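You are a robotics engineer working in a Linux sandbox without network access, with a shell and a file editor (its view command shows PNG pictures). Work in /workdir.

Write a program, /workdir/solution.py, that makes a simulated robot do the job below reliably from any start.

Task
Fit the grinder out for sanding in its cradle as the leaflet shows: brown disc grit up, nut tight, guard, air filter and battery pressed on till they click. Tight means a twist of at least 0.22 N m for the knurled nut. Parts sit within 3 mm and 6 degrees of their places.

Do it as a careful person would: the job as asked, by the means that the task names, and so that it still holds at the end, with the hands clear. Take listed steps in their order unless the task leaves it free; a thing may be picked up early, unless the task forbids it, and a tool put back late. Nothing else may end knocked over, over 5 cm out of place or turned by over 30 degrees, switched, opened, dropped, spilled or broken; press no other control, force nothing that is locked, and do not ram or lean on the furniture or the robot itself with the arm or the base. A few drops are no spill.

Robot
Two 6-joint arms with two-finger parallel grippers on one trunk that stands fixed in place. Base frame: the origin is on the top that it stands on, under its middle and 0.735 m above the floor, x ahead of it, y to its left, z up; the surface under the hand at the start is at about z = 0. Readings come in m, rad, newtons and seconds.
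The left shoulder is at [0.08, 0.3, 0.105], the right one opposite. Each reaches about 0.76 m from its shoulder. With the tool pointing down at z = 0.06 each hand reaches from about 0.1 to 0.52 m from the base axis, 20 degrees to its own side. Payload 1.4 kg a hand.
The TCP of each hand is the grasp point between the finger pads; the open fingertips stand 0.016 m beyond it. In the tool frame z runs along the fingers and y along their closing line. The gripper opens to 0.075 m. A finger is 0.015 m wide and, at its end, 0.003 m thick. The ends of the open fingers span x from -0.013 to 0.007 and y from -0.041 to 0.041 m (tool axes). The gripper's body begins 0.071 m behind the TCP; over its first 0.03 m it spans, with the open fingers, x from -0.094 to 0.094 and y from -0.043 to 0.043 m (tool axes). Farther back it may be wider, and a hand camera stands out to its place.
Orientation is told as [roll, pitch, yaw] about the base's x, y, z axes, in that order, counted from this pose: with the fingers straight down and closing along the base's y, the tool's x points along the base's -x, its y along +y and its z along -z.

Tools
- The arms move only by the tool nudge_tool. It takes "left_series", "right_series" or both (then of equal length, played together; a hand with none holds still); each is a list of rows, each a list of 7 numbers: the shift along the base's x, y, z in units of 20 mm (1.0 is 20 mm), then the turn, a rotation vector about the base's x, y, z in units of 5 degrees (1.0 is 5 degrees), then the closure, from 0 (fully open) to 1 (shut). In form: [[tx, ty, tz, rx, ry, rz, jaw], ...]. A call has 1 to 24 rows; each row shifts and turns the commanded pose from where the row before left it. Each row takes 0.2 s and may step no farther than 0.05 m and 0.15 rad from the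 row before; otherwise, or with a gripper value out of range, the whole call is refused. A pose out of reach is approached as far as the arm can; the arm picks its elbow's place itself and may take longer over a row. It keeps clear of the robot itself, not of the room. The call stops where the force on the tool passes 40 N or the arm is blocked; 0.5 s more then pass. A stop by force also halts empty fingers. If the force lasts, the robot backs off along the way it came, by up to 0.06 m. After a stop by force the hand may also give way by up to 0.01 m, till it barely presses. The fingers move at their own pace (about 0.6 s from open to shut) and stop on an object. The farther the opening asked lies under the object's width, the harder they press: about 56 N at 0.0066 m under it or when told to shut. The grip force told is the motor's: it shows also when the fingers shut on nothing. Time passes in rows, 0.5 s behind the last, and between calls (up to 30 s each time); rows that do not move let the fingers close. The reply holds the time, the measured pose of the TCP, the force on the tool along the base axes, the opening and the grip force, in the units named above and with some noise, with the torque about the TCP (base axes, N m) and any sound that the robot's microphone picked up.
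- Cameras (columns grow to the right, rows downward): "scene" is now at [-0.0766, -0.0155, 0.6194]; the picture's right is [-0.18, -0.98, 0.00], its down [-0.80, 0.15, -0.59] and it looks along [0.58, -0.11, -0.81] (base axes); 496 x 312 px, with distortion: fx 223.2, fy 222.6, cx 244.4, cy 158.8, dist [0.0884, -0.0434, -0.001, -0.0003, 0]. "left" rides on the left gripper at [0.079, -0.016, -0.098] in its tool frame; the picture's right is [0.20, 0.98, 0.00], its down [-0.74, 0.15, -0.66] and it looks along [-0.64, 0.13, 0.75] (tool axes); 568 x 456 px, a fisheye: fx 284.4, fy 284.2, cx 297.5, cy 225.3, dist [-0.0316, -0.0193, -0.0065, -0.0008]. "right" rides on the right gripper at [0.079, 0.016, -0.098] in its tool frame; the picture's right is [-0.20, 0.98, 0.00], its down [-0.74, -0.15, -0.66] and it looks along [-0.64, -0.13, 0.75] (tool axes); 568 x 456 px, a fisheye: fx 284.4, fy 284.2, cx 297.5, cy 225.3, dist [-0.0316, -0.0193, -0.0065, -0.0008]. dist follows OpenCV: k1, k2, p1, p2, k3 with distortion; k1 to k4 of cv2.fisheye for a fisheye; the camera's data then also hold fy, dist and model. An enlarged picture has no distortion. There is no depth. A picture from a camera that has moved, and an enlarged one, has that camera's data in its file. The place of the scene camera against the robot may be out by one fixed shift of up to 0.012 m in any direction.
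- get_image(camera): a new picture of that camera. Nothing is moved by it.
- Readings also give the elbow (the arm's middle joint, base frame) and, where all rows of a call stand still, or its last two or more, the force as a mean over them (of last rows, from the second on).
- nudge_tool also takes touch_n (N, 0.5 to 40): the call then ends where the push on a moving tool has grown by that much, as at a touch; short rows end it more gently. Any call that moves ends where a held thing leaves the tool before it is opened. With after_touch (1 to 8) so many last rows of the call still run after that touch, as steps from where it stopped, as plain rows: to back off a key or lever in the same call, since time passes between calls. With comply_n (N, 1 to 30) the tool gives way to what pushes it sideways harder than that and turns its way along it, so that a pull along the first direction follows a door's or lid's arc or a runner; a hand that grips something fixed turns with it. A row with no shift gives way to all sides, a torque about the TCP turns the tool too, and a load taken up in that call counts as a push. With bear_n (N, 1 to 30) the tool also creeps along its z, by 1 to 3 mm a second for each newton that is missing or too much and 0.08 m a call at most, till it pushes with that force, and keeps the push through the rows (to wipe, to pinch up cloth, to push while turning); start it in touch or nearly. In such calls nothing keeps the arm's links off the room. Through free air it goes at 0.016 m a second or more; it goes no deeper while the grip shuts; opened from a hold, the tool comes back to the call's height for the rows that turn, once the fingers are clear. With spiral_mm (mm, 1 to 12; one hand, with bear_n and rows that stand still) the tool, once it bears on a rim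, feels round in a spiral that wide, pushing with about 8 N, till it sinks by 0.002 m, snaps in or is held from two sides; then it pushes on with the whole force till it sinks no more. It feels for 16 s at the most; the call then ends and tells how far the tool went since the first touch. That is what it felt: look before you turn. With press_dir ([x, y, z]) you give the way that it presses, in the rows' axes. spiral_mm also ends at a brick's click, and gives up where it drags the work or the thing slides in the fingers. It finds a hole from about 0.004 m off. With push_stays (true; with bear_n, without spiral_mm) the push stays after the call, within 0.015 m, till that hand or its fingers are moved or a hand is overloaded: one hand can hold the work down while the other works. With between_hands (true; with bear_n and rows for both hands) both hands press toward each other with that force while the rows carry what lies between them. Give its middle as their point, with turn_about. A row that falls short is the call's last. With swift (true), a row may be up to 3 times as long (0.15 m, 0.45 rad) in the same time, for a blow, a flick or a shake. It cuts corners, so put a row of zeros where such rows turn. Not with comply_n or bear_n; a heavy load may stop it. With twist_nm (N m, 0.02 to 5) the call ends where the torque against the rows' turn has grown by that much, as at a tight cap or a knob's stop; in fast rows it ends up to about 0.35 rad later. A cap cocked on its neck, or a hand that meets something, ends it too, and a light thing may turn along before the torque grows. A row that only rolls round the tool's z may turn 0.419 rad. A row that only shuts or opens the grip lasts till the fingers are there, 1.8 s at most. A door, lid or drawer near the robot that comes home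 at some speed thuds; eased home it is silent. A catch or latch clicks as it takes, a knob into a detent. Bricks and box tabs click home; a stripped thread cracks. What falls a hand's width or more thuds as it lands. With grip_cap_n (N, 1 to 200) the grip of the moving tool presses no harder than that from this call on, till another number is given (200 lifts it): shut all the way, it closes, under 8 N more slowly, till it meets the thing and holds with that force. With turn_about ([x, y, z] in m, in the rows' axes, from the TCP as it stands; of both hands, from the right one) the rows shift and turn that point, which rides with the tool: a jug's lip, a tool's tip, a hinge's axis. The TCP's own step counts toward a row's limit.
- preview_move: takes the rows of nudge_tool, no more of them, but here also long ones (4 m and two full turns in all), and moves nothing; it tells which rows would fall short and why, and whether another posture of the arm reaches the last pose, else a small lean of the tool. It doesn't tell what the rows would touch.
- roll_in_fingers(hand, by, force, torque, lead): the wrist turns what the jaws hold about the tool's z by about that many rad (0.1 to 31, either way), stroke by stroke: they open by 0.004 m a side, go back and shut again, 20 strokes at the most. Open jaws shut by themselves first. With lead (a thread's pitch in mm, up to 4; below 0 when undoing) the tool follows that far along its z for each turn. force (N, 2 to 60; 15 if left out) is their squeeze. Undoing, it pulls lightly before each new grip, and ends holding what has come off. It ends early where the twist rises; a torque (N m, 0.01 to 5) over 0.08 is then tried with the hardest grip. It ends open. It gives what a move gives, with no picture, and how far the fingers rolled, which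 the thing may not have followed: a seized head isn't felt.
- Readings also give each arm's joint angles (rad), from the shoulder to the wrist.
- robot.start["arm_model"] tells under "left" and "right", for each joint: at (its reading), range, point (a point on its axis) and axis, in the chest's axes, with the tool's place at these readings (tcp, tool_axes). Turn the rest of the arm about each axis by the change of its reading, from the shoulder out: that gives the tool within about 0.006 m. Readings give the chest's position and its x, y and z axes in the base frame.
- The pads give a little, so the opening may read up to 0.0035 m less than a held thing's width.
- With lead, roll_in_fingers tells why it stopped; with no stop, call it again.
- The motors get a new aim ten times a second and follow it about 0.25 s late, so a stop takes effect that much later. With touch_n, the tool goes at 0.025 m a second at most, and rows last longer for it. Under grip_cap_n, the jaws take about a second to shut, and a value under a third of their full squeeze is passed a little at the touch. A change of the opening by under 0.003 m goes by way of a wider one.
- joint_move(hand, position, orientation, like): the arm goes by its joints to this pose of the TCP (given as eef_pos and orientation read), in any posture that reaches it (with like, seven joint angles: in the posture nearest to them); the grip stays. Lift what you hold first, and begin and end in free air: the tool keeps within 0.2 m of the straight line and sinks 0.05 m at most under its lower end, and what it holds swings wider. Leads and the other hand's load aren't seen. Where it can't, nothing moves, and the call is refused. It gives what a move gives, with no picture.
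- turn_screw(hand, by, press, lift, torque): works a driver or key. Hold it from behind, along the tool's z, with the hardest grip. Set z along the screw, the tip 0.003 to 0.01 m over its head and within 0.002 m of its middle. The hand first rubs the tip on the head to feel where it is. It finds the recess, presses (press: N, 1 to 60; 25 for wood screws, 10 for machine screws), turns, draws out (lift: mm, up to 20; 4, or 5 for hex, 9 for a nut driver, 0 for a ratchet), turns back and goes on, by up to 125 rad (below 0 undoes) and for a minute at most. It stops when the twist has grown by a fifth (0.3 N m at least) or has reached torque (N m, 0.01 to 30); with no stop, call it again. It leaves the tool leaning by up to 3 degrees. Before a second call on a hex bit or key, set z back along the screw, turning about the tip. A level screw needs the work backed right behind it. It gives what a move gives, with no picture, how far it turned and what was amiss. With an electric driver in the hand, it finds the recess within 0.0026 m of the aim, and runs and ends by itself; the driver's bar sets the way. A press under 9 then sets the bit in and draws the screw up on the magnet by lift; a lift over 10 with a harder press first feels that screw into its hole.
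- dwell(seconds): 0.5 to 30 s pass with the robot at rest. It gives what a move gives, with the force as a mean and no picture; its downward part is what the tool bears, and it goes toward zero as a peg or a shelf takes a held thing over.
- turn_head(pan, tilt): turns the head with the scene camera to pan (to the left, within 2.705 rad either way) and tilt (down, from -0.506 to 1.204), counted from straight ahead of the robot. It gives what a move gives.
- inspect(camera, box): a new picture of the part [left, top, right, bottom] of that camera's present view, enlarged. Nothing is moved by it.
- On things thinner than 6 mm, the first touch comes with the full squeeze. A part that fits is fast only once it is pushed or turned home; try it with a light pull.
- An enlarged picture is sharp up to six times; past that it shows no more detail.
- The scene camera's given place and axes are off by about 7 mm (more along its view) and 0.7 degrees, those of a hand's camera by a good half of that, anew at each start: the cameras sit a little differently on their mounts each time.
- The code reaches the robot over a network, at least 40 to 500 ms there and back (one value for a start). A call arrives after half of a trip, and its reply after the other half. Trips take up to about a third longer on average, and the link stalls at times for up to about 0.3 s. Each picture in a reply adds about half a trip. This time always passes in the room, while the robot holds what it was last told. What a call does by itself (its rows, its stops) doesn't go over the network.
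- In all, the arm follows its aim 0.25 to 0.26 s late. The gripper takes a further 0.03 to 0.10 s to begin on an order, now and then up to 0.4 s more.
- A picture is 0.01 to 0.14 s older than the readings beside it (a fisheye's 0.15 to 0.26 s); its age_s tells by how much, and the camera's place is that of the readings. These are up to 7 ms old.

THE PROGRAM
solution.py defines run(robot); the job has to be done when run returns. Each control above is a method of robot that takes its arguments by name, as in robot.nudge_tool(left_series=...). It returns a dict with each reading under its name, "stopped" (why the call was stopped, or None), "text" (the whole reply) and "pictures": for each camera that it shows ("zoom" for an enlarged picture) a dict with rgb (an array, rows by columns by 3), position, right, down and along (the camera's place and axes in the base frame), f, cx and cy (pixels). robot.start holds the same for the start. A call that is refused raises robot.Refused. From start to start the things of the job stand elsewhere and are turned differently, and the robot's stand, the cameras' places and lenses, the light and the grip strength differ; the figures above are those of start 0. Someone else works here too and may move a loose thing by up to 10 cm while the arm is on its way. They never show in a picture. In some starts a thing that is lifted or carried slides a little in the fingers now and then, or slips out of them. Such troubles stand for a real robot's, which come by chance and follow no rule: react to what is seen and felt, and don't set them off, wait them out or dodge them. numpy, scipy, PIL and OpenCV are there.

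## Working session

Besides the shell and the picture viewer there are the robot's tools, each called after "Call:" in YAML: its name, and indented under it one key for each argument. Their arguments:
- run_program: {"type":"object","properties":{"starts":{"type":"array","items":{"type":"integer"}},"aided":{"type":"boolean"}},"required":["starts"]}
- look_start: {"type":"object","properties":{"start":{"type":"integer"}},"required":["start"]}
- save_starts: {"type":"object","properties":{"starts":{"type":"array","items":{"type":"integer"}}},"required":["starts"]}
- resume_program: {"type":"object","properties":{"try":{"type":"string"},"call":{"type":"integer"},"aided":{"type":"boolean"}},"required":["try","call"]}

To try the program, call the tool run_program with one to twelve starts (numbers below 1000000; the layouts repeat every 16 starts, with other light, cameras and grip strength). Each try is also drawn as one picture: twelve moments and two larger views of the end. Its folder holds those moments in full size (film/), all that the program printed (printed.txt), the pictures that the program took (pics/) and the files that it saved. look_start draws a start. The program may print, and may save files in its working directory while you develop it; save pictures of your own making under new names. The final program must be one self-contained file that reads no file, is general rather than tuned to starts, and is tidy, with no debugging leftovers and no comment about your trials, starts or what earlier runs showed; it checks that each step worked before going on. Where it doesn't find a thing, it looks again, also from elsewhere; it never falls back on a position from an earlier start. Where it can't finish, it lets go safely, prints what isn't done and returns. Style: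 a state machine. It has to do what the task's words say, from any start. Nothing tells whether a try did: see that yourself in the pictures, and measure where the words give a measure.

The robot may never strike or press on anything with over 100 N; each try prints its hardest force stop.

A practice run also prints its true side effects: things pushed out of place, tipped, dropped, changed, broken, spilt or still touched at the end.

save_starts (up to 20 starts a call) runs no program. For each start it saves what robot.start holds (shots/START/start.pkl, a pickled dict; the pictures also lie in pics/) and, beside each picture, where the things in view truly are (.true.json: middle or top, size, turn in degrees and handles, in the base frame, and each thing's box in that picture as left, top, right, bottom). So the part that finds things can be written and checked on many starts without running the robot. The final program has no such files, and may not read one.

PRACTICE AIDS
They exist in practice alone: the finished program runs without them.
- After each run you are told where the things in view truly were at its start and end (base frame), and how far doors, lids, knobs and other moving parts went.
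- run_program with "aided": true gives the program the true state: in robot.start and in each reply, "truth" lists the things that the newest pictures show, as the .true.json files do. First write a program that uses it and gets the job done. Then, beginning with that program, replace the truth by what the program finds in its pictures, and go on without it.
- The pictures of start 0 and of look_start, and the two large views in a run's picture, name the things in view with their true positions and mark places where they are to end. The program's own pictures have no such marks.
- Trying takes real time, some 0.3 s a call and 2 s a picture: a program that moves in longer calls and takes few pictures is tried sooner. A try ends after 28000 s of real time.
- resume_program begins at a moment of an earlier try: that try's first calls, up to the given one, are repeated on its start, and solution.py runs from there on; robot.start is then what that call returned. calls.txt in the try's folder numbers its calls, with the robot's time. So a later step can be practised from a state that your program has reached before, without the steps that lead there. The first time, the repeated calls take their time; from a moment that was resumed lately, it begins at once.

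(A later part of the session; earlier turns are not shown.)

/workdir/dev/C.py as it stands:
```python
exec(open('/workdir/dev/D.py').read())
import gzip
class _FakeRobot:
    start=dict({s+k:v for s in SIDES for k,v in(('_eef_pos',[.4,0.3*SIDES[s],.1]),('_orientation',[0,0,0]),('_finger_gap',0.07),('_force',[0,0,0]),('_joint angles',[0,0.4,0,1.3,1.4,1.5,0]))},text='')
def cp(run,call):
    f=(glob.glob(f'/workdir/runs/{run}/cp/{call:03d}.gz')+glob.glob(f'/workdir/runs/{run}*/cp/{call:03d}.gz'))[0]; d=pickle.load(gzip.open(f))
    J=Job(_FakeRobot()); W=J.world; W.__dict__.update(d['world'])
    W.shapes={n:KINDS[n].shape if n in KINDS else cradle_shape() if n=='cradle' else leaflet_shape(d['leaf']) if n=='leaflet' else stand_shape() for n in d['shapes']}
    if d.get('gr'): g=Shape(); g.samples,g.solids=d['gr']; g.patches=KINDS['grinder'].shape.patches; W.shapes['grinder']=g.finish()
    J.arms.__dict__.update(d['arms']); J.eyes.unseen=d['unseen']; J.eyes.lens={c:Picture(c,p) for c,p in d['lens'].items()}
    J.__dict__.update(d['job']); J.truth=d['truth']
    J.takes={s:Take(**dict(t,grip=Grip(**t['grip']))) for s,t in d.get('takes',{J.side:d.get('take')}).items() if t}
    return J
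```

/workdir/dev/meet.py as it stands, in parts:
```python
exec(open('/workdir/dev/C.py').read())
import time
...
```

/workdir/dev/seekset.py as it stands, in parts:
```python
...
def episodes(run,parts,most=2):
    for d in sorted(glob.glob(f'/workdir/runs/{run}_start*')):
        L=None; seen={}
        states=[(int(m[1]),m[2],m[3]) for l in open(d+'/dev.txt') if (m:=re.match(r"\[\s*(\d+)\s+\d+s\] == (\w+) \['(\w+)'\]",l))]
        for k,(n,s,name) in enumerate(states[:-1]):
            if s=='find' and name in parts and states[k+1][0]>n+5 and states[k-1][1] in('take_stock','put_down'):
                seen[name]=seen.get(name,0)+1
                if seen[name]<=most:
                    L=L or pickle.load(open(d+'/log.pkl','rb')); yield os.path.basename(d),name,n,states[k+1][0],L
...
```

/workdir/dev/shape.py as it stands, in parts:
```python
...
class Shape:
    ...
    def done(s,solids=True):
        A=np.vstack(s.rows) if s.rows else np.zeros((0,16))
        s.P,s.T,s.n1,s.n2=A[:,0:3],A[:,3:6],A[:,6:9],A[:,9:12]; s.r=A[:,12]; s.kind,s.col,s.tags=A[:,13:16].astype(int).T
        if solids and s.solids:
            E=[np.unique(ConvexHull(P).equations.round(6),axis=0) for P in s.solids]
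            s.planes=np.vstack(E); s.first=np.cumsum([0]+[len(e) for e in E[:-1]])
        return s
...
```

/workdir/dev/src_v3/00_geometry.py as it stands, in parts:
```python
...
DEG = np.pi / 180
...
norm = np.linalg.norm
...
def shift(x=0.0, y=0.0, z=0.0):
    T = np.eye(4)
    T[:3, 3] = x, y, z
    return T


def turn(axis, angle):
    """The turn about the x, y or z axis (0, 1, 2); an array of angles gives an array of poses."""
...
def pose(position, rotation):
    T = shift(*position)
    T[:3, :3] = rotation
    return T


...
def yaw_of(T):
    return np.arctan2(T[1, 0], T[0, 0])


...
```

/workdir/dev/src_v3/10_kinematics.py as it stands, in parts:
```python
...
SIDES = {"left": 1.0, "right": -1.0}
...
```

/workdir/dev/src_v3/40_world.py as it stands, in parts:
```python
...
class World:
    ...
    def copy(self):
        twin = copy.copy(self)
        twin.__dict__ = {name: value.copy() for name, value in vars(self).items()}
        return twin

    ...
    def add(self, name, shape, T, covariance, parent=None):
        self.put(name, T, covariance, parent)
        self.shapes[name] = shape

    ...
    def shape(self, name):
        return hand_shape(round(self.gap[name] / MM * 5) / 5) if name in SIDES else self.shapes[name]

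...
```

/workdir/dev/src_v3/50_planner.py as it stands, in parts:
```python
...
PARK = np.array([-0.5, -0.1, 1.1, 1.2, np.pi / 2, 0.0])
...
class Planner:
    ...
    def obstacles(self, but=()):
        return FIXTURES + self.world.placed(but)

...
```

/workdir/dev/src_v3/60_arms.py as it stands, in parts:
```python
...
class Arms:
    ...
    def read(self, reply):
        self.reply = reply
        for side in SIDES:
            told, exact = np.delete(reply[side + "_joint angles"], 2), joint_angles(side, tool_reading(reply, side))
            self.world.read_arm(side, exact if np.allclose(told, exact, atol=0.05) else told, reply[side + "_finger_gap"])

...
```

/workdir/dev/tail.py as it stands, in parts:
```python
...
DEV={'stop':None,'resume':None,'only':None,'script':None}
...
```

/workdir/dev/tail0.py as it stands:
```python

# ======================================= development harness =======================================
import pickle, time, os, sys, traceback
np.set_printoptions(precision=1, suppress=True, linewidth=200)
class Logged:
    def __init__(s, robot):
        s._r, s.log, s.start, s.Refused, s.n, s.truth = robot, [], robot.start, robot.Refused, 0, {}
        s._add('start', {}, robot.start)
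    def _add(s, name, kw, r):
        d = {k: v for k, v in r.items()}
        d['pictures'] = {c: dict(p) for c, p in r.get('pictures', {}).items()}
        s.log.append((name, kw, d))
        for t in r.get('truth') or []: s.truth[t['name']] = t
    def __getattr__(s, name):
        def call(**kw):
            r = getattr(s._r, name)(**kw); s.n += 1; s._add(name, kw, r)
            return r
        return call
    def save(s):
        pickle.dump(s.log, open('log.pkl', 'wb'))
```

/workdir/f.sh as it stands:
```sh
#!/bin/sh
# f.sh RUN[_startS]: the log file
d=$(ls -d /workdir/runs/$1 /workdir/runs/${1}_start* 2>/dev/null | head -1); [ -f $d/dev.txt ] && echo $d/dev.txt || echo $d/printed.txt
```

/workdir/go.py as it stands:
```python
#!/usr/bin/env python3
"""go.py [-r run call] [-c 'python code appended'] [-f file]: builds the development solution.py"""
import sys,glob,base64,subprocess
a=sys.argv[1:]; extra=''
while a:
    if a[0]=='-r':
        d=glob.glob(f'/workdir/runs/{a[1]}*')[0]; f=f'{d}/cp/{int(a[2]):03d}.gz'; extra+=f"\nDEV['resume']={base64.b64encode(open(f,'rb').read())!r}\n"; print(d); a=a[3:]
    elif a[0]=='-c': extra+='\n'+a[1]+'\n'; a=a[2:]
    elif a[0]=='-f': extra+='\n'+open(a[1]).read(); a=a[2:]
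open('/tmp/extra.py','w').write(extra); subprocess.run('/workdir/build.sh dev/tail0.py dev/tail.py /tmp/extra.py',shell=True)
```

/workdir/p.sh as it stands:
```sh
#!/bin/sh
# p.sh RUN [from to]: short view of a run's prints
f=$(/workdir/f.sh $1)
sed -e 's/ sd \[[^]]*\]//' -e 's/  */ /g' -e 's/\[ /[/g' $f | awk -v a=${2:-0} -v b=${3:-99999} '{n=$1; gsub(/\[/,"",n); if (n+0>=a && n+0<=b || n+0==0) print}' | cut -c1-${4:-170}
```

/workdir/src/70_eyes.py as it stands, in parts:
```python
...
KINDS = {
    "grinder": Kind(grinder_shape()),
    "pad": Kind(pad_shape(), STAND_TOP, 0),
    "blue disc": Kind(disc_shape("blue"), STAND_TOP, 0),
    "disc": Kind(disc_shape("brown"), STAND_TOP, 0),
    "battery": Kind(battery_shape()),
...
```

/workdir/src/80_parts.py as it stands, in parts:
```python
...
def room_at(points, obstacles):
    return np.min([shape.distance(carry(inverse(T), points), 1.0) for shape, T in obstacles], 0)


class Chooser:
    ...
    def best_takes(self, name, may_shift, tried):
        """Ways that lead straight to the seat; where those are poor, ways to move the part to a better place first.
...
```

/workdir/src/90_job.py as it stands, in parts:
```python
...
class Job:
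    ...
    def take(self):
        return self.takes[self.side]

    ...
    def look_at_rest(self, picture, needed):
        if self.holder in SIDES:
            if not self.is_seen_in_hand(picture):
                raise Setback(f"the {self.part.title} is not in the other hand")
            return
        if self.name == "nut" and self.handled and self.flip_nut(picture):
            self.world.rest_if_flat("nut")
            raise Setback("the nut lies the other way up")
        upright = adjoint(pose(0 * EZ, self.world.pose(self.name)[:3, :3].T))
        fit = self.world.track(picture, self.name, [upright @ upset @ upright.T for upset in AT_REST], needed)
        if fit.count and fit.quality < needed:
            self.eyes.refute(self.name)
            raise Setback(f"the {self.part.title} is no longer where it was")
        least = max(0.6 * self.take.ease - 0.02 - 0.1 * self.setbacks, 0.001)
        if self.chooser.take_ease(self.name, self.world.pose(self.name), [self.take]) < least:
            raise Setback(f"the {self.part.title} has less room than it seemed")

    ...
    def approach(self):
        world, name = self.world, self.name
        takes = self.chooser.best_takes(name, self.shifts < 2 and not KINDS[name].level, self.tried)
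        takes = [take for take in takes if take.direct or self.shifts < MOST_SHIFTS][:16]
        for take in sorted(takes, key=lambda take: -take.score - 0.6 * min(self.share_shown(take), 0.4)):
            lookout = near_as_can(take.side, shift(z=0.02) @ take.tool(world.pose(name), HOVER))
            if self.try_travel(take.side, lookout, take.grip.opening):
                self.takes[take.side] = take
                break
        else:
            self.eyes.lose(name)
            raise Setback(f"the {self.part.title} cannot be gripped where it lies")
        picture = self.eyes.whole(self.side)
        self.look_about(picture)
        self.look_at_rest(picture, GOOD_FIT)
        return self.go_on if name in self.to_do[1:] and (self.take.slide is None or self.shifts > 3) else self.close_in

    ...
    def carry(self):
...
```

```bash
cd /workdir; cat > /tmp/t.py <<'EOF'
exec(open('/workdir/dev/C.py').read())
import re
print(cp('043_start150',65).world.pose('flange')[:3,3])
for f in sorted(glob.glob('runs/03[3-9]_*/dev.txt')+glob.glob('runs/04*/dev.txt')):
    run=f.split('/')[1]; L=open(f).read().split('\n'); done=set()
    states=[(int(m[1]),m[2],m[3],k) for k,l in enumerate(L) if (m:=re.match(r"\[\s*(\d+)\s+\d+s\] == (\w+) \['(\w+)'\]",l))]
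    for k,l in enumerate(L):
        if 'no longer where' in l:
            prev=[s for s in states if s[3]<k]; name=prev[-1][2]
            if name in done or any(s[1]=='grasp' and s[2]==name for s in prev): continue
            done.add(name); nxt=[s for s in states if s[3]>k and s[1]=='close_in' and s[2]==name]
            if not nxt: print(run,name,'never'); continue
            try:
                A=cp(run,[s for s in prev if s[0]<int(l[1:4])][-1][0]).world; J=cp(run,nxt[0][0]); B=J.world
                a,b=A.pose(name),B.pose(name); ob=J.planner.obstacles((name,))
                room=room_at(carry(b,KINDS[name].shape.skin),ob).min()
                print(run,name,(a[:2,3]*1000).round(),(b[:2,3]*1000).round(),f'd {norm((a-b)[:2,3])*1000:.0f} turn {(yaw_of(b)-yaw_of(a))/DEG if KINDS[name].symmetry else 0:.0f} room {room*1000:.0f} take {J.take.score:.2f}')
            except Exception as e: print(run,name,'?',repr(e)[:40])
EOF
python3 /tmp/t.py
```

```text
[ 0.072   0.1278 -0.    ]
034_start0 nut [483.  58.] [453.  65.] d 32 turn 0 room 10 take 0.54
034_start12 guard [ 291. -284.] [ 352. -271.] d 63 turn -2 room 15 take 0.74
035_start32 nut [486.  70.] [449.  72.] d 38 turn 0 room 11 take 0.70
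035_start38 guard [ 332. -381.] [ 350. -318.] d 65 turn 6 room 27 take 0.64
035_start40 battery [ 514. -244.] [ 457. -301.] d 80 turn 1 room 83 take 0.59
035_start41 nut [ 430. -200.] [ 384. -229.] d 55 turn 0 room 48 take 1.27
035_start43 guard [ 213. -323.] [ 294. -326.] d 80 turn -7 room 49 take 0.76
036_start44 disc [421. 242.] [438. 230.] d 20 turn 0 room 15 take 0.46
036_start44 battery [ 513. -194.] [ 522. -251.] d 57 turn 0 room 10 take 0.49
036_start46 flange [262. 137.] [308. 104.] d 57 turn 0 room 29 take 0.90
036_start46 disc never
036_start50 disc never
036_start51 filter [124.  37.] [106.  13.] d 30 turn -26 room 13 take 0.62
036_start53 filter [214. 159.] [184. 253.] d 99 turn 5 room 32 take 0.55
037_start55 flange [241. 136.] [325. 180.] d 94 turn 0 room 11 take 0.20
037_start55 pad never
037_start57 nut [ 429. -200.] [ 431. -271.] d 71 turn 0 room 73 take 1.27
037_start59 filter [ 206. -169.] [ 133. -128.] d 84 turn 7 room 93 take 0.46
037_start62 flange [263. 142.] [327. 101.] d 76 turn 0 room 30 take 0.50
037_start64 guard [ 287. -481.] [ 211. -534.] d 93 turn 7 room 174 take 0.85
037_start64 nut [486.  79.] [446.  81.] d 39 turn 0 room 14 take 0.72
038_start71 filter [ 265. -117.] [ 191. -106.] d 75 turn 3 room 79 take 0.81
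038_start89 guard never
039_start104 disc [423. 238.] [386. 260.] d 43 turn 0 room 3 take 0.37
039_start105 disc [415. 240.] [501. 213.] d 90 turn 0 room 14 take 0.45
039_start107 flange [ 282. -200.] [ 216. -125.] d 100 turn 0 room -1 take 1.18
039_start107 filter [ 205. -171.] [ 155. -161.] d 51 turn 33 room 93 take 0.61
039_start109 disc [422. 242.] [378. 193.] d 66 turn 0 room -8 take 0.49
039_start112 guard [ 285. -479.] [ 317. -525.] d 55 turn -6 room 220 take 0.58
039_start112 disc [429. 137.] [ 546. -205.] d 361 turn 0 room 15 take 0.66
039_start112 nut [486.  78.] [459.  77.] d 26 turn 0 room 18 take 0.71
039_start113 disc [418. 243.] [495. 245.] d 77 turn 0 room 2 take 0.42
039_start113 nut [ 320. -273.] [ 381. -289.] d 63 turn 0 room 72 take 1.27
039_start116 disc never
042_start132 disc [411. 240.] [391. 288.] d 51 turn 0 room -0 take 0.71
042_start133 guard [ 422. -328.] [ 504. -297.] d 88 turn -22 room 7 take 0.73
042_start133 disc [407. 259.] [373. 282.] d 41 turn 0 room 3 take 0.37
042_start134 disc never
042_start135 disc never
042_start136 disc [423. 239.] [371. 200.] d 65 turn 0 room 1 take 0.34
042_start138 disc [421. 335.] [529. 467.] d 171 turn 0 room 37 take 0.42
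042_start139 disc [416. 283.] [400. 324.] d 44 turn 0 room 4 take 0.47
042_start140 disc [426. 241.] [432. 272.] d 32 turn 0 room 9 take 0.51
043_start147 flange [488. 156.] [530.  95.] d 74 turn 0 room 45 take 0.53
043_start150 flange never
043_start152 filter [ 385. -252.] [ 419. -296.] d 55 turn 4 room 36 take 0.79
```

```bash
cd /workdir; cat > dev/cover.py <<'EOF'
"""moves each part at random, as the other worker does, and asks for takes"""
exec(open('/workdir/dev/C.py').read())
import re
k=int(sys.argv[1]); R=np.random.default_rng(k+int(sys.argv[2])); runs={}
for f in sorted(glob.glob('/workdir/runs/04[23]_*/dev.txt')):
    run=f.split('/')[3]; runs.setdefault(int(run.split('start')[1])%16,[]).append(run)
for lay in sorted(runs):
    if lay%2!=k: continue
    for name in ('guard','flange','nut','filter','battery'):
        for run in runs[lay][::-1]:
            n=[int(m[1]) for l in open(f'/workdir/runs/{run}/dev.txt') if (m:=re.match(r"\[\s*(\d+)\s+\d+s\] == close_in \['"+name,l))]
            if n: break
        else: continue
        J=cp(run,n[0]); W=J.world
        for s in SIDES: W.joints[s]=PARK.copy()
        T0=W.pose(name); ob=J.planner.obstacles((name,)); c=0
        for tries in range(200):
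            a=R.uniform(0,2*np.pi); T=shift(*R.uniform(0.03,0.1)*np.array([np.cos(a),np.sin(a)]))@T0@turn(2,R.uniform(-30,30)*DEG)
            room=room_at(carry(T,KINDS[name].shape.skin),ob).min()
            if room<0.008 or T[0,3]<0.05: continue
            W.value[name]=T; t=time.time(); tk=J.chooser.best_takes(name,True,[]); c+=1
            print(lay,run,n[0],name,*(T[:2,3]*1000).round(),round(yaw_of(T)/DEG),f'room {room*1000:.0f}',f'{tk[0].score:.2f} {tk[0].ease:.2f} {tk[0].side} '+('drag' if tk[0].slide is not None else 'direct' if tk[0].direct else 'shift') if tk else 'NONE',f'{time.time()-t:.0f}s',flush=True)
            if c>=12: break
EOF
(OMP_NUM_THREADS=1 OPENBLAS_NUM_THREADS=1 nohup python3 dev/cover.py 0 0 > /tmp/cov0.txt 2>&1 &) ; (OMP_NUM_THREADS=1 OPENBLAS_NUM_THREADS=1 nohup python3 dev/cover.py 1 0 > /tmp/cov1.txt 2>&1 &); sleep 45; cat /tmp/cov0.txt | tail -5; ./go.py -c "DEV['cap']=3600"
```

```text
2 043_start146 18 guard 189.0 -196.0 -64 room 56 0.48 0.30 right direct 2s
2 043_start146 18 guard 294.0 -254.0 -63 room 77 1.00 0.76 right direct 2s
2 043_start146 18 guard 347.0 -281.0 -106 room 78 1.00 0.76 right direct 2s
2 043_start146 18 guard 324.0 -313.0 -49 room 85 0.98 0.74 right direct 2s
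2 043_start146 18 guard 287.0 -295.0 -92 room 109 1.01 0.98 left direct 2s
```

Call:
run_program:
  starts: [157,158,159,160,161,162,163,164,165,166,147,150]

```text
start 157: the program ran to its end; ended at 937 s after 401 calls; force stops 0; side effects: none; picture: runs/044_start157/film.png
truly, at the start (base frame, m): steel flange middle [0.173, 0.08, 0.004], turned -133.0 degrees; red backing pad middle [0.28, 0.24, 0.069], turned -90.0 degrees; brown sanding disc middle [0.42, 0.24, 0.061], turned -90.0 degrees; black guard middle [0.134, -0.172, 0.027], turned -97.0 degrees; knurled nut middle [0.356, -0.3, 0.007], turned 121.0 degrees; orange air filter middle [0.457, -0.182, 0.022], turned 104.0 degrees; battery pack middle [0.234, -0.042, 0.05], turned 46.0 degrees; blue sanding disc middle [0.36, 0.37, 0.061], turned -90.0 degrees; cordless grinder middle [0.411, -0.006, 0.096], turned -90.0 degrees; torch middle [0.67, 0.44, 0.022], turned -102.0 degrees; lid middle [0.67, -0.47, 0.153], turned -80.0 degrees; penetrating oil can middle [0.67, -0.47, 0.081], turned -80.0 degrees; leaflet middle [0.646, 0.069, 0.133], turned -85.0 degrees
truly, at the end (base frame, m): red backing pad middle [0.358, 0.091, 0.143], turned -92.0 degrees; brown sanding disc middle [0.358, 0.092, 0.153], turned -137.0 degrees; black guard middle [0.359, 0.08, 0.132], turned -90.0 degrees; knurled nut middle [0.359, 0.091, 0.16], turned 147.0 degrees; orange air filter middle [0.359, -0.061, 0.08], turned 91.0 degrees; battery pack middle [0.359, -0.15, 0.078], turned -90.0 degrees; blue sanding disc middle [0.36, 0.37, 0.061], turned -90.0 degrees; lid middle [0.67, -0.47, 0.153], turned -80.0 degrees
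The grinder is fitted out for sanding.

start 158: the program ran to its end; ended at 1196 s after 476 calls; force stops 0; side effects: none; picture: runs/044_start158/film.png
truly, at the start (base frame, m): steel flange middle [0.327, 0.106, 0.004], turned 154.0 degrees; red backing pad middle [0.28, 0.04, 0.069], turned -90.0 degrees; brown sanding disc middle [0.42, 0.04, 0.061], turned -90.0 degrees; black guard middle [0.12, -0.499, 0.027], turned -108.0 degrees; knurled nut middle [0.308, -0.49, 0.007], turned -45.0 degrees; orange air filter middle [0.172, -0.166, 0.022], turned -70.0 degrees; battery pack middle [0.491, -0.495, 0.05], turned 96.0 degrees; blue sanding disc middle [0.36, 0.17, 0.061], turned -90.0 degrees; torch middle [0.67, 0.24, 0.022], turned -102.0 degrees
truly, at the end (base frame, m): steel flange middle [0.359, -0.11, 0.13], turned -175.0 degrees; red backing pad middle [0.359, -0.11, 0.143], turned -90.0 degrees; brown sanding disc middle [0.359, -0.11, 0.153], turned -29.0 degrees; black guard middle [0.359, -0.121, 0.132], turned -90.0 degrees; knurled nut middle [0.359, -0.11, 0.16], turned -47.0 degrees; orange air filter middle [0.359, -0.262, 0.08], turned 90.0 degrees; battery pack middle [0.359, -0.352, 0.078], turned -90.0 degrees; cordless grinder middle [0.41, -0.206, 0.096], turned -90.0 degrees; blue sanding disc middle [0.36, 0.17, 0.061], turned -90.0 degrees; lid middle [0.67, -0.67, 0.153], turned -80.0 degrees
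Setback: the steel flange is no longer where it was.
Setback: the knurled nut is not in the hand.
Setback: the battery is not in the hand.
The grinder is fitted out for sanding.

start 159: the program ran to its end; ended at 890 s after 371 calls; force stops 0; side effects: none; picture: runs/044_start159/film.png
truly, at the start (base frame, m): steel flange middle [0.202, -0.085, 0.004], turned -5.0 degrees; red backing pad middle [0.28, 0.04, 0.069], turned -90.0 degrees; brown sanding disc middle [0.42, 0.04, 0.061], turned -90.0 degrees; black guard middle [0.154, -0.553, 0.027], turned -124.0 degrees; knurled nut middle [0.315, -0.44, 0.007], turned 158.0 degrees; orange air filter middle [0.173, -0.379, 0.022], turned 148.0 degrees; battery pack middle [0.434, -0.576, 0.05], turned -59.0 degrees; blue sanding disc middle [0.36, 0.17, 0.061], turned -90.0 degrees; torch middle [0.67, 0.24, 0.022], turned -102.0 degrees
truly, at the end (base frame, m): red backing pad middle [0.359, -0.11, 0.143], turned -89.0 degrees; brown sanding disc middle [0.358, -0.11, 0.153], turned -27.0 degrees; black guard middle [0.359, -0.122, 0.132], turned -90.0 degrees; knurled nut middle [0.359, -0.11, 0.16], turned 155.0 degrees; orange air filter middle [0.359, -0.262, 0.08], turned 90.0 degrees; battery pack middle [0.359, -0.352, 0.078], turned -90.0 degrees; cordless grinder middle [0.41, -0.207, 0.096], turned -90.0 degrees; blue sanding disc middle [0.36, 0.17, 0.061], turned -90.0 degrees; lid middle [0.67, -0.67, 0.153], turned -80.0 degrees
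The grinder is fitted out for sanding.

start 160: the program ran to its end; ended at 600 s after 229 calls; force stops 0; side effects: ag disc coarse tipped; ag disc coarse was pushed out of place; picture: runs/044_start160/film.png
truly, at the start (base frame, m): steel flange middle [0.204, 0.011, 0.004], turned 80.0 degrees; red backing pad middle [0.28, 0.14, 0.069], turned -90.0 degrees; brown sanding disc middle [0.42, 0.14, 0.061], turned -90.0 degrees; black guard middle [0.282, -0.467, 0.027], turned 73.0 degrees; knurled nut middle [0.416, 0.071, 0.007], turned -121.0 degrees; orange air filter middle [0.123, -0.175, 0.022], turned 45.0 degrees; battery pack middle [0.272, -0.17, 0.05], turned -176.0 degrees; blue sanding disc middle [0.36, 0.27, 0.061], turned -90.0 degrees; cordless grinder middle [0.411, -0.106, 0.096], turned -90.0 degrees; torch middle [0.67, 0.34, 0.022], turned -102.0 degrees; leaflet middle [0.66, -0.058, 0.133], turned -89.0 degrees; lid middle [0.67, -0.57, 0.153], turned -80.0 degrees; penetrating oil can middle [0.67, -0.57, 0.081], turned -80.0 degrees
truly, at the end (base frame, m): steel flange middle [0.36, -0.01, 0.13], turned 7.0 degrees; red backing pad middle [0.356, 0.192, 0.009], turned 53.0 degrees; brown sanding disc middle [0.42, 0.14, 0.061], turned -90.0 degrees; black guard middle [0.36, -0.021, 0.132], turned -91.0 degrees; knurled nut middle [0.416, 0.071, 0.007], turned -121.0 degrees; orange air filter middle [0.123, -0.175, 0.022], turned 45.0 degrees; battery pack middle [0.272, -0.17, 0.05], turned -176.0 degrees; blue sanding disc middle [0.354, 0.257, 0.057], turned -49.0 degrees; lid middle [0.67, -0.57, 0.153], turned -80.0 degrees
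Setback: the backing pad is not in the hand.
Setback: the backing pad cannot be gripped where it lies.
Setback: the backing pad cannot be gripped where it lies.
Setback: the backing pad cannot be gripped where it lies.
Setback: the backing pad cannot be gripped where it lies.
Setback: the backing pad cannot be gripped where it lies.
Setback: the backing pad cannot be gripped where it lies.
Setback: the backing pad cannot be gripped where it lies.
Setback: the backing pad cannot be gripped where it lies.
Setback: the backing pad cannot be gripped where it lies.
Setback: the backing pad cannot be gripped where it lies.
Setback: the backing pad cannot be gripped where it lies.
Setback: the backing pad cannot be gripped where it lies.
Not done: backing pad, brown disc, knurled nut, air filter, battery.

start 161: the program ran to its end; ended at 935 s after 411 calls; force stops 0; side effects: none; picture: runs/044_start161/film.png
truly, at the start (base frame, m): steel flange middle [0.276, 0.173, 0.004], turned 78.0 degrees; red backing pad middle [0.28, 0.24, 0.069], turned -90.0 degrees; brown sanding disc middle [0.42, 0.24, 0.061], turned -90.0 degrees; black guard middle [0.193, -0.317, 0.027], turned -173.0 degrees; knurled nut middle [0.316, -0.274, 0.007], turned 83.0 degrees; orange air filter middle [0.197, -0.071, 0.022], turned 14.0 degrees; battery pack middle [0.512, -0.333, 0.05], turned 126.0 degrees; blue sanding disc middle [0.36, 0.37, 0.061], turned -90.0 degrees; cordless grinder middle [0.411, -0.006, 0.096], turned -90.0 degrees; torch middle [0.67, 0.44, 0.022], turned -102.0 degrees; leaflet middle [0.631, 0.068, 0.133], turned -94.0 degrees; lid middle [0.67, -0.47, 0.153], turned -80.0 degrees; penetrating oil can middle [0.67, -0.47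, 0.081], turned -80.0 degrees
truly, at the end (base frame, m): red backing pad middle [0.361, 0.091, 0.143], turned -93.0 degrees; brown sanding disc middle [0.361, 0.092, 0.153], turned -136.0 degrees; black guard middle [0.362, 0.08, 0.132], turned -90.0 degrees; knurled nut middle [0.362, 0.091, 0.16], turned 24.0 degrees; orange air filter middle [0.36, -0.061, 0.08], turned 90.0 degrees; battery pack middle [0.359, -0.15, 0.078], turned -90.0 degrees; blue sanding disc middle [0.36, 0.37, 0.061], turned -90.0 degrees; lid middle [0.67, -0.47, 0.153], turned -80.0 degrees
The grinder is fitted out for sanding.

start 162: the program ran to its end; ended at 928 s after 421 calls; force stops 0; side effects: none; picture: runs/044_start162/film.png
truly, at the start (base frame, m): steel flange middle [0.266, -0.083, 0.004], turned -161.0 degrees; red backing pad middle [0.28, 0.24, 0.069], turned -90.0 degrees; brown sanding disc middle [0.42, 0.24, 0.061], turned -90.0 degrees; black guard middle [0.259, -0.251, 0.027], turned -76.0 degrees; knurled nut middle [0.465, 0.019, 0.007], turned 35.0 degrees; orange air filter middle [0.257, 0.081, 0.022], turned 110.0 degrees; battery pack middle [0.512, -0.233, 0.05], turned 68.0 degrees; blue sanding disc middle [0.36, 0.37, 0.061], turned -90.0 degrees; cordless grinder middle [0.411, -0.006, 0.096], turned -90.0 degrees; torch middle [0.67, 0.44, 0.022], turned -102.0 degrees; lid middle [0.67, -0.47, 0.153], turned -80.0 degrees; penetrating oil can middle [0.67, -0.47, 0.081], turned -80.0 degrees; leaflet middle [0.636, 0.059, 0.133], turned -85.0 degrees
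truly, at the end (base frame, m): red backing pad middle [0.359, 0.091, 0.143], turned -92.0 degrees; brown sanding disc middle [0.358, 0.092, 0.153], turned -135.0 degrees; black guard middle [0.359, 0.08, 0.132], turned -90.0 degrees; knurled nut middle [0.359, 0.091, 0.16], turned -45.0 degrees; orange air filter middle [0.359, -0.061, 0.08], turned -89.0 degrees; battery pack middle [0.359, -0.15, 0.078], turned -90.0 degrees; blue sanding disc middle [0.36, 0.37, 0.061], turned -90.0 degrees; lid middle [0.67, -0.47, 0.153], turned -80.0 degrees
The grinder is fitted out for sanding.

start 163: the program ran to its end; ended at 1040 s after 434 calls; force stops 0; side effects: none; picture: runs/044_start163/film.png
truly, at the start (base frame, m): steel flange middle [0.451, 0.125, 0.004], turned -169.0 degrees; red backing pad middle [0.28, 0.24, 0.069], turned -90.0 degrees; brown sanding disc middle [0.42, 0.24, 0.061], turned -90.0 degrees; black guard middle [0.168, -0.156, 0.027], turned 80.0 degrees; knurled nut middle [0.463, 0.047, 0.007], turned 98.0 degrees; orange air filter middle [0.128, 0.039, 0.022], turned 142.0 degrees; battery pack middle [0.427, -0.332, 0.05], turned -32.0 degrees; blue sanding disc middle [0.36, 0.37, 0.061], turned -90.0 degrees; cordless grinder middle [0.411, -0.006, 0.096], turned -90.0 degrees; torch middle [0.67, 0.44, 0.022], turned -102.0 degrees; lid middle [0.67, -0.47, 0.153], turned -80.0 degrees; leaflet middle [0.666, 0.095, 0.133], turned -91.0 degrees; penetrating oil can middle [0.67, -0.47, 0.081], turned -80.0 degrees
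truly, at the end (base frame, m): brown sanding disc middle [0.358, 0.091, 0.153], turned -126.0 degrees; black guard middle [0.359, 0.08, 0.132], turned -90.0 degrees; knurled nut middle [0.359, 0.091, 0.16], turned 79.0 degrees; orange air filter middle [0.359, -0.061, 0.08], turned 90.0 degrees; battery pack middle [0.359, -0.15, 0.078], turned -90.0 degrees; blue sanding disc middle [0.36, 0.37, 0.061], turned -88.0 degrees; lid middle [0.67, -0.47, 0.153], turned -80.0 degrees; penetrating oil can middle [0.67, -0.47, 0.081], turned -80.0 degrees
Setback: the steel flange has less room than it seemed.
The grinder is fitted out for sanding.

start 164: the program ran to its end; ended at 803 s after 360 calls; force stops 0; side effects: none; picture: runs/044_start164/film.png
truly, at the start (base frame, m): steel flange middle [0.266, 0.071, 0.004], turned -172.0 degrees; red backing pad middle [0.28, 0.24, 0.069], turned -90.0 degrees; brown sanding disc middle [0.42, 0.24, 0.061], turned -90.0 degrees; black guard middle [0.118, -0.108, 0.027], turned 0.0 degrees; knurled nut middle [0.312, -0.285, 0.007], turned 119.0 degrees; orange air filter middle [0.536, -0.317, 0.022], turned -178.0 degrees; battery pack middle [0.418, -0.188, 0.05], turned -3.0 degrees; blue sanding disc middle [0.36, 0.37, 0.061], turned -90.0 degrees; cordless grinder middle [0.411, -0.006, 0.096], turned -90.0 degrees; torch middle [0.67, 0.44, 0.022], turned -102.0 degrees; lid middle [0.67, -0.47, 0.153], turned -80.0 degrees; penetrating oil can middle [0.67, -0.47, 0.081], turned -80.0 degrees; leaflet middle [0.625, 0.035, 0.133], turned -95.0 degrees
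truly, at the end (base frame, m): steel flange middle [0.359, 0.091, 0.13], turned 159.0 degrees; red backing pad middle [0.358, 0.092, 0.143], turned -91.0 degrees; brown sanding disc middle [0.358, 0.091, 0.153], turned -77.0 degrees; black guard middle [0.359, 0.08, 0.132], turned -90.0 degrees; knurled nut middle [0.359, 0.091, 0.16], turned 72.0 degrees; orange air filter middle [0.359, -0.061, 0.08], turned -90.0 degrees; battery pack middle [0.359, -0.15, 0.078], turned -89.0 degrees; blue sanding disc middle [0.36, 0.37, 0.061], turned -90.0 degrees; lid middle [0.67, -0.47, 0.153], turned -80.0 degrees; penetrating oil can middle [0.67, -0.47, 0.081], turned -80.0 degrees
The grinder is fitted out for sanding.

start 165: the program ran to its end; ended at 824 s after 389 calls; force stops 0; side effects: none; picture: runs/044_start165/film.png
truly, at the start (base frame, m): steel flange middle [0.274, 0.01, 0.004], turned -48.0 degrees; red backing pad middle [0.28, 0.24, 0.069], turned -90.0 degrees; brown sanding disc middle [0.42, 0.24, 0.061], turned -90.0 degrees; black guard middle [0.418, -0.328, 0.027], turned 77.0 degrees; knurled nut middle [0.196, -0.077, 0.007], turned 147.0 degrees; orange air filter middle [0.22, 0.15, 0.022], turned 92.0 degrees; battery pack middle [0.409, -0.198, 0.05], turned 64.0 degrees; blue sanding disc middle [0.36, 0.37, 0.061], turned -90.0 degrees; cordless grinder middle [0.411, -0.006, 0.096], turned -90.0 degrees; torch middle [0.67, 0.44, 0.022], turned -102.0 degrees; lid middle [0.67, -0.47, 0.153], turned -80.0 degrees; penetrating oil can middle [0.67, -0.47, 0.081], turned -80.0 degrees; leaflet middle [0.631, -0.026, 0.133], turned -91.0 degrees
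truly, at the end (base frame, m): red backing pad middle [0.359, 0.091, 0.143], turned -95.0 degrees; brown sanding disc middle [0.359, 0.091, 0.153], turned -77.0 degrees; black guard middle [0.36, 0.08, 0.132], turned -90.0 degrees; knurled nut middle [0.36, 0.091, 0.16], turned 84.0 degrees; orange air filter middle [0.359, -0.061, 0.08], turned 90.0 degrees; battery pack middle [0.359, -0.151, 0.078], turned -90.0 degrees; blue sanding disc middle [0.36, 0.37, 0.061], turned -90.0 degrees; lid middle [0.67, -0.47, 0.153], turned -80.0 degrees
Setback: the guard is no longer where it was.
The grinder is fitted out for sanding.

start 166: the program ran to its end; ended at 912 s after 404 calls; force stops 0; side effects: none; picture: runs/044_start166/film.png
truly, at the start (base frame, m): steel flange middle [0.082, 0.124, 0.004], turned -48.0 degrees; red backing pad middle [0.28, 0.24, 0.069], turned -90.0 degrees; brown sanding disc middle [0.42, 0.24, 0.061], turned -90.0 degrees; black guard middle [0.346, -0.379, 0.027], turned -16.0 degrees; knurled nut middle [0.271, -0.128, 0.007], turned -115.0 degrees; orange air filter middle [0.212, 0.032, 0.022], turned -35.0 degrees; battery pack middle [0.472, -0.26, 0.05], turned -13.0 degrees; blue sanding disc middle [0.36, 0.37, 0.061], turned -90.0 degrees; cordless grinder middle [0.411, -0.006, 0.096], turned -90.0 degrees; torch middle [0.67, 0.44, 0.022], turned -102.0 degrees; lid middle [0.67, -0.47, 0.153], turned -80.0 degrees; penetrating oil can middle [0.67, -0.47, 0.081], turned -80.0 degrees; leaflet middle [0.639, 0.017, 0.133], turned -83.0 degrees
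truly, at the end (base frame, m): steel flange middle [0.361, 0.091, 0.13], turned 70.0 degrees; red backing pad middle [0.361, 0.091, 0.143], turned -91.0 degrees; brown sanding disc middle [0.361, 0.092, 0.153], turned -75.0 degrees; black guard middle [0.361, 0.08, 0.132], turned -91.0 degrees; knurled nut middle [0.361, 0.091, 0.16], turned -94.0 degrees; orange air filter middle [0.36, -0.061, 0.08], turned -91.0 degrees; battery pack middle [0.359, -0.15, 0.078], turned -90.0 degrees; blue sanding disc middle [0.36, 0.37, 0.061], turned -90.0 degrees; lid middle [0.67, -0.47, 0.153], turned -80.0 degrees; penetrating oil can middle [0.67, -0.47, 0.081], turned -80.0 degrees
The grinder is fitted out for sanding.

start 147: the program ran to its end; ended at 1043 s after 425 calls; force stops 0; side effects: none; picture: runs/044_start147/film.png
truly, at the start (base frame, m): steel flange middle [0.451, 0.125, 0.004], turned -169.0 degrees; red backing pad middle [0.28, 0.24, 0.069], turned -90.0 degrees; brown sanding disc middle [0.42, 0.24, 0.061], turned -90.0 degrees; black guard middle [0.168, -0.156, 0.027], turned 80.0 degrees; knurled nut middle [0.463, 0.047, 0.007], turned 98.0 degrees; orange air filter middle [0.128, 0.039, 0.022], turned 142.0 degrees; battery pack middle [0.427, -0.332, 0.05], turned -32.0 degrees; blue sanding disc middle [0.36, 0.37, 0.061], turned -90.0 degrees; cordless grinder middle [0.411, -0.006, 0.096], turned -90.0 degrees; torch middle [0.67, 0.44, 0.022], turned -102.0 degrees; lid middle [0.67, -0.47, 0.153], turned -80.0 degrees; leaflet middle [0.666, 0.095, 0.133], turned -91.0 degrees; penetrating oil can middle [0.67, -0.47, 0.081], turned -80.0 degrees
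truly, at the end (base frame, m): red backing pad middle [0.358, 0.091, 0.143], turned -92.0 degrees; brown sanding disc middle [0.358, 0.091, 0.153], turned -83.0 degrees; black guard middle [0.359, 0.08, 0.132], turned -90.0 degrees; knurled nut middle [0.359, 0.091, 0.16], turned 79.0 degrees; orange air filter middle [0.359, -0.061, 0.08], turned 90.0 degrees; battery pack middle [0.359, -0.151, 0.078], turned -90.0 degrees; blue sanding disc middle [0.36, 0.37, 0.061], turned -90.0 degrees; lid middle [0.67, -0.47, 0.153], turned -80.0 degrees
Setback: the steel flange has less room than it seemed.
The grinder is fitted out for sanding.

start 150: the program ran to its end; ended at 954 s after 407 calls; force stops 0; side effects: none; picture: runs/044_start150/film.png
truly, at the start (base frame, m): steel flange middle [0.082, 0.124, 0.004], turned -48.0 degrees; red backing pad middle [0.28, 0.24, 0.069], turned -90.0 degrees; brown sanding disc middle [0.42, 0.24, 0.061], turned -90.0 degrees; black guard middle [0.346, -0.379, 0.027], turned -16.0 degrees; knurled nut middle [0.271, -0.128, 0.007], turned -115.0 degrees; orange air filter middle [0.212, 0.032, 0.022], turned -35.0 degrees; battery pack middle [0.472, -0.26, 0.05], turned -13.0 degrees; blue sanding disc middle [0.36, 0.37, 0.061], turned -90.0 degrees; cordless grinder middle [0.411, -0.006, 0.096], turned -90.0 degrees; torch middle [0.67, 0.44, 0.022], turned -102.0 degrees; lid middle [0.67, -0.47, 0.153], turned -80.0 degrees; penetrating oil can middle [0.67, -0.47, 0.081], turned -80.0 degrees; leaflet middle [0.639, 0.017, 0.133], turned -83.0 degrees
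truly, at the end (base frame, m): steel flange middle [0.358, 0.091, 0.13], turned -94.0 degrees; red backing pad middle [0.358, 0.091, 0.143], turned -80.0 degrees; brown sanding disc middle [0.357, 0.091, 0.153], turned -73.0 degrees; black guard middle [0.359, 0.08, 0.132], turned -89.0 degrees; knurled nut middle [0.358, 0.091, 0.16], turned -97.0 degrees; orange air filter middle [0.36, -0.061, 0.08], turned -90.0 degrees; battery pack middle [0.36, -0.151, 0.078], turned -90.0 degrees; blue sanding disc middle [0.36, 0.37, 0.061], turned -90.0 degrees; lid middle [0.67, -0.47, 0.153], turned -80.0 degrees; penetrating oil can middle [0.67, -0.47, 0.081], turned -80.0 degrees
The grinder is fitted out for sanding.
```

```bash
cd /workdir; ./p.sh 044_start160 75 130 170 | grep -v "^\[0 " | head -60
```

```text
[75 316s] track left grinder q0.65 n391 d [-0.5 0.8 0.2] [0.1 0. 0.1]
[75 317s] track left flange q0.69 n107 d [0.1 0. -0. ] [-0. -0. 0.]
[76 319s] track scene grinder q0.76 n343 d [0. 0. 0.] [-0. -0. -0.]
[76 319s] track scene flange q0.79 n57 d [-0.6 0.1 -1. ] [0.6 5.5 -0.1]
[76 319s] seat off [-3.5 -0.9 51.2] lean 5.7 yaw 44.8 gap 36.7 F [5.5 -5.9 5. ]
[77 325s] settle miss [0.4 2.3 -1.2]
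[78 329s] track left grinder q0.62 n340 d [0.8 0.2 -0.3] [0. -0.1 0.1]
[78 330s] track left flange q0.67 n108 d [0.3 -0.2 1.3] [-0.7 -4.6 0.1]
[78 330s] seat off [-2.6 0.5 43.5] lean 4.5 yaw 45.2 gap 36.7 F [4.8 -5.7 4.1]
[79 337s] settle miss [1.1 0.6 -0. ]
[80 340s] track left grinder q0.64 n347 d [-1. 0.2 0.1] [0. 0.1 0.1]
[80 340s] track left flange q0.69 n107 d [0.1 0. 0. ] [-0.1 -0.2 0.1]
[80 340s] seat off [0.2 1.1 43.2] lean 0.7 yaw 45.2 gap 36.7 F [5.7 -6.2 3.6]
[81 347s] settle miss [1.2 -0.6 0.8]
[82 351s] track left grinder q0.63 n345 d [0.9 0.7 1.1] [0.2 -0.2 0. ]
[82 351s] track left flange q0.72 n107 d [1.2 0.2 -0.6] [0.5 -2.1 0. ]
[82 351s] seat off [0.9 2. 42.3] lean 2.0 yaw 45.3 gap 36.7 F [6. -6.3 3.8]
[83 358s] settle miss [-0.3 0.1 0.2]
[84 363s] track left grinder q0.64 n344 d [-1.1 -0.4 -0.7] [-0.1 0.2 0.1]
[84 363s] track left flange q0.72 n108 d [-0.1 -0. -0. ] [-0. 0.3 -0. ]
[84 363s] seat off [0.5 -0.3 44.2] lean 0.1 yaw 44.7 gap 36.7 F [4.6 -5.1 3.6]
[84 363s] == insert ['flange'] left off [0.5 -0.3 44.2] lean 0.1 yaw 44.7 gap 36.7 F [4.6 -5.1 3.6]
[86 374s] track left grinder q0.60 n283 d [0.4 0.1 0.2] [0. -0.1 0. ]
[86 374s] track left flange q0.76 n102 d [0. -0. -0.] [0. 0. -0.]
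[87 376s] track scene grinder q0.74 n319 d [0. -0. 0.] [-0. -0. -0.]
[87 376s] track scene flange q0.78 n56 d [-1.8 -0.2 -0.1] [-0.7 6.3 -0.1]
[87 376s] seat off [-0.5 -0.2 26.9] lean 6.1 yaw 45.0 gap 36.7 F [5.8 -5.7 3.3]
[90 397s] track left grinder q0.66 n169 d [2.3 -1.9 0.2] [-0. -0.1 -0.4]
[90 397s] track left flange q0.74 n99 d [1.8 0.1 0.3] [0.7 -6.2 -0.2]
[91 400s] track scene grinder q0.76 n280 d [-0. -0. 0.] [-0. -0. -0.]
[91 400s] track scene flange q0.79 n44 d [-2.2 -0.7 -0. ] [-2.5 6.9 0. ]
[91 400s] seat off [0. 0.7 2.3] lean 2.2 yaw 45.5 gap 36.7 F [5.3 -4. 1.6]
[91 400s] == release ['flange'] left off [0. 0.7 2.3] lean 2.2 yaw 45.5 gap 36.7 F [5.3 -4. 1.6]
[93 407s] == verify ['flange'] left off [0. 0.7 2.3] lean 2.2 yaw 45.5 gap 50.7 F [0.9 1.1 -4. ]
[95 414s] track scene grinder q0.75 n371 d [0. 0. 0.] [0. -0. -0.]
[95 414s] track scene flange q0.78 n98 d [-0.1 0.3 0.6] [-0.7 -1.4 -0. ]
[95 414s] on_seat ('scene', 0.1258) True off [-0.3 0.1 0.6] lean 1.5 yaw 45.0 gap 50.7 F [2. -1.9 -1.6]
[95 414s] verified
[95 414s] == go_on ['flange'] left gap 50.7 F [2. -1.9 -1.6]
[95 414s] == find ['pad'] left gap 50.7 F [2. -1.9 -1.6]
[95 415s] == approach ['pad'] left gap 50.7 F [2. -1.9 -1.6]
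[97 427s] about left True grinder:0.63/646 cradle:0.70/369 pad:0.84/125 blue disc:0.85/39 disc:0.69/90 battery:0.72/157 nut:0.71/69 d [0.6 3.2 0.9] [-0.7 -1.2 0.1]
[97 427s] track left pad q0.84 n125 d [0.1 -0.2 -0.1] [0. -0. 0.]
[97 427s] == close_in ['pad'] left gap 39.7 F [2.1 2.6 1.5]
[99 435s] track left pad q0.77 n122 d [-1.2 -0.2 -1.5] [0.1 0.3 -0.1]
[100 438s] settle miss [0.8 -2. -0.4]
[101 441s] settle miss [0.3 0.8 -0.3]
[102 446s] take left direct 0.74 miss [0.5 0.8 1.6]
[102 446s] == grasp ['pad'] left gap 39.7 F [0.9 2.6 1. ]
[105 458s] == lift ['pad'] left gap 8.1 F [0.5 1. -2. ]
[106 461s] PLAY stopped in row 11 (left hand): the held thing left the tool; the commanded pose is now the measured one ['stopped in row 11 (left hand): the held thing le
[106 462s] SETBACK the backing pad is not in the hand
[106 462s] == take_stock ['pad'] left gap 0.2 F [1.5 1.6 1.8]
[107 463s] == find ['pad'] left gap 0.2 F [0.2 -0.3 -3.5]
[108 464s] renewed {'hand': 'left', 'position': [0.28480000000000005, 0.18250000000000005, 0.18309999999999987], 'orientation': [-0.8969999999999999, -0.0259999999999998,
[117 511s] about left True grinder:0.62/580 cradle:0.72/456 blue disc:0.21/104 disc:0.77/104 battery:0.74/229 filter:0.76/98 nut:0.75/115 d [0.3 0.3 0.4] [-0.6 0.2 0.2]
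[117 512s] observe left pad q0.76 n257 d [-0.6 -0.7 -0.5] [-2.1 -1.2 0. ]
[117 513s] == approach ['pad'] left gap 74.9 F [1.1 2.5 3.5]
[117 515s] SETBACK the backing pad cannot be gripped where it lies
[117 515s] == take_stock ['pad'] left gap 74.9 F [1.1 2.5 3.5]
```

View /workdir/runs/044_start160/film.png

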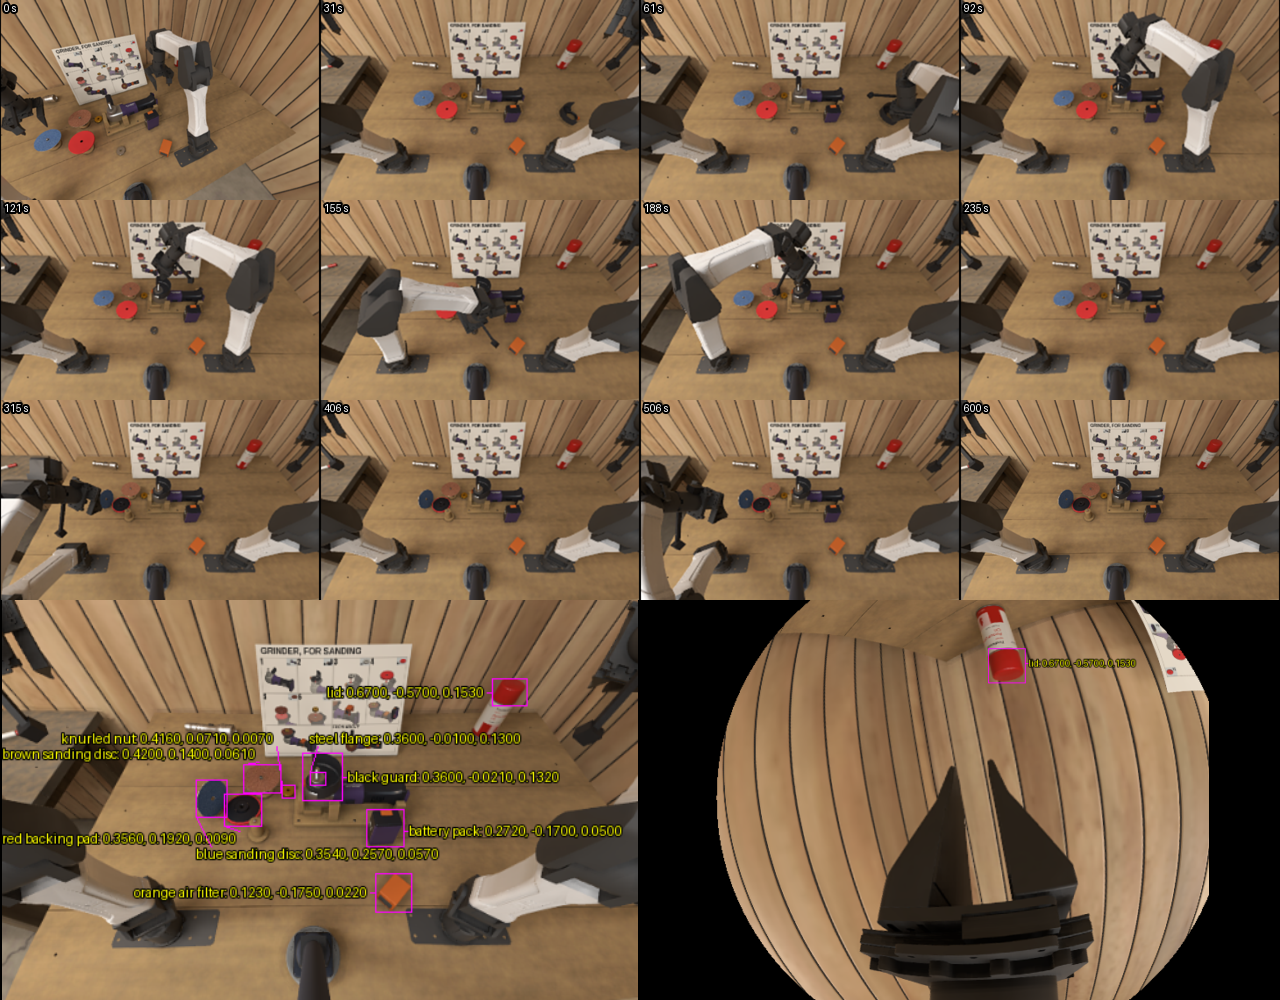

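```bash
cd /workdir; pgrep -f cover.py; cat /tmp/cov0.txt /tmp/cov1.txt | awk '{n[$4]++; if ($10=="NONE") none[$4]++; else if ($11<0.1) low[$4]++} END{for (k in n) print k,n[k],"none",none[k]+0,"marginal",low[k]+0}'; grep -h NONE /tmp/cov0.txt /tmp/cov1.txt | cut -c1-90; tail -n 2 /tmp/cov0.txt /tmp/cov1.txt
```

```text
battery 120 none 0 marginal 0
flange 180 none 5 marginal 5
guard 180 none 0 marginal 0
nut 120 none 1 marginal 0
filter 120 none 1 marginal 0
4 043_start148 298 filter 511.0 -242.0 -173 room 39 NONE 1s
10 043_start154 173 nut 457.0 165.0 -16 room 18 NONE 9s
1 043_start145 72 flange 335.0 219.0 -7 room 14 NONE 3s
7 043_start151 17 flange 350.0 235.0 27 room 23 NONE 3s
7 043_start151 17 flange 383.0 203.0 15 room 8 NONE 12s
7 043_start151 17 flange 401.0 188.0 26 room 11 NONE 4s
7 043_start151 17 flange 363.0 243.0 13 room 16 NONE 3s
==> /tmp/cov0.txt <==
14 042_start142 23 flange 402.0 93.0 -10 room 15 0.27 0.45 left drag 13s
14 042_start142 23 flange 367.0 51.0 20 room 14 -0.42 0.02 left drag 14s

==> /tmp/cov1.txt <==
13 042_start141 76 flange 161.0 5.0 -29 room 38 1.19 0.92 left direct 1s
13 042_start141 76 flange 226.0 76.0 15 room 45 1.21 1.00 left direct 1s
```

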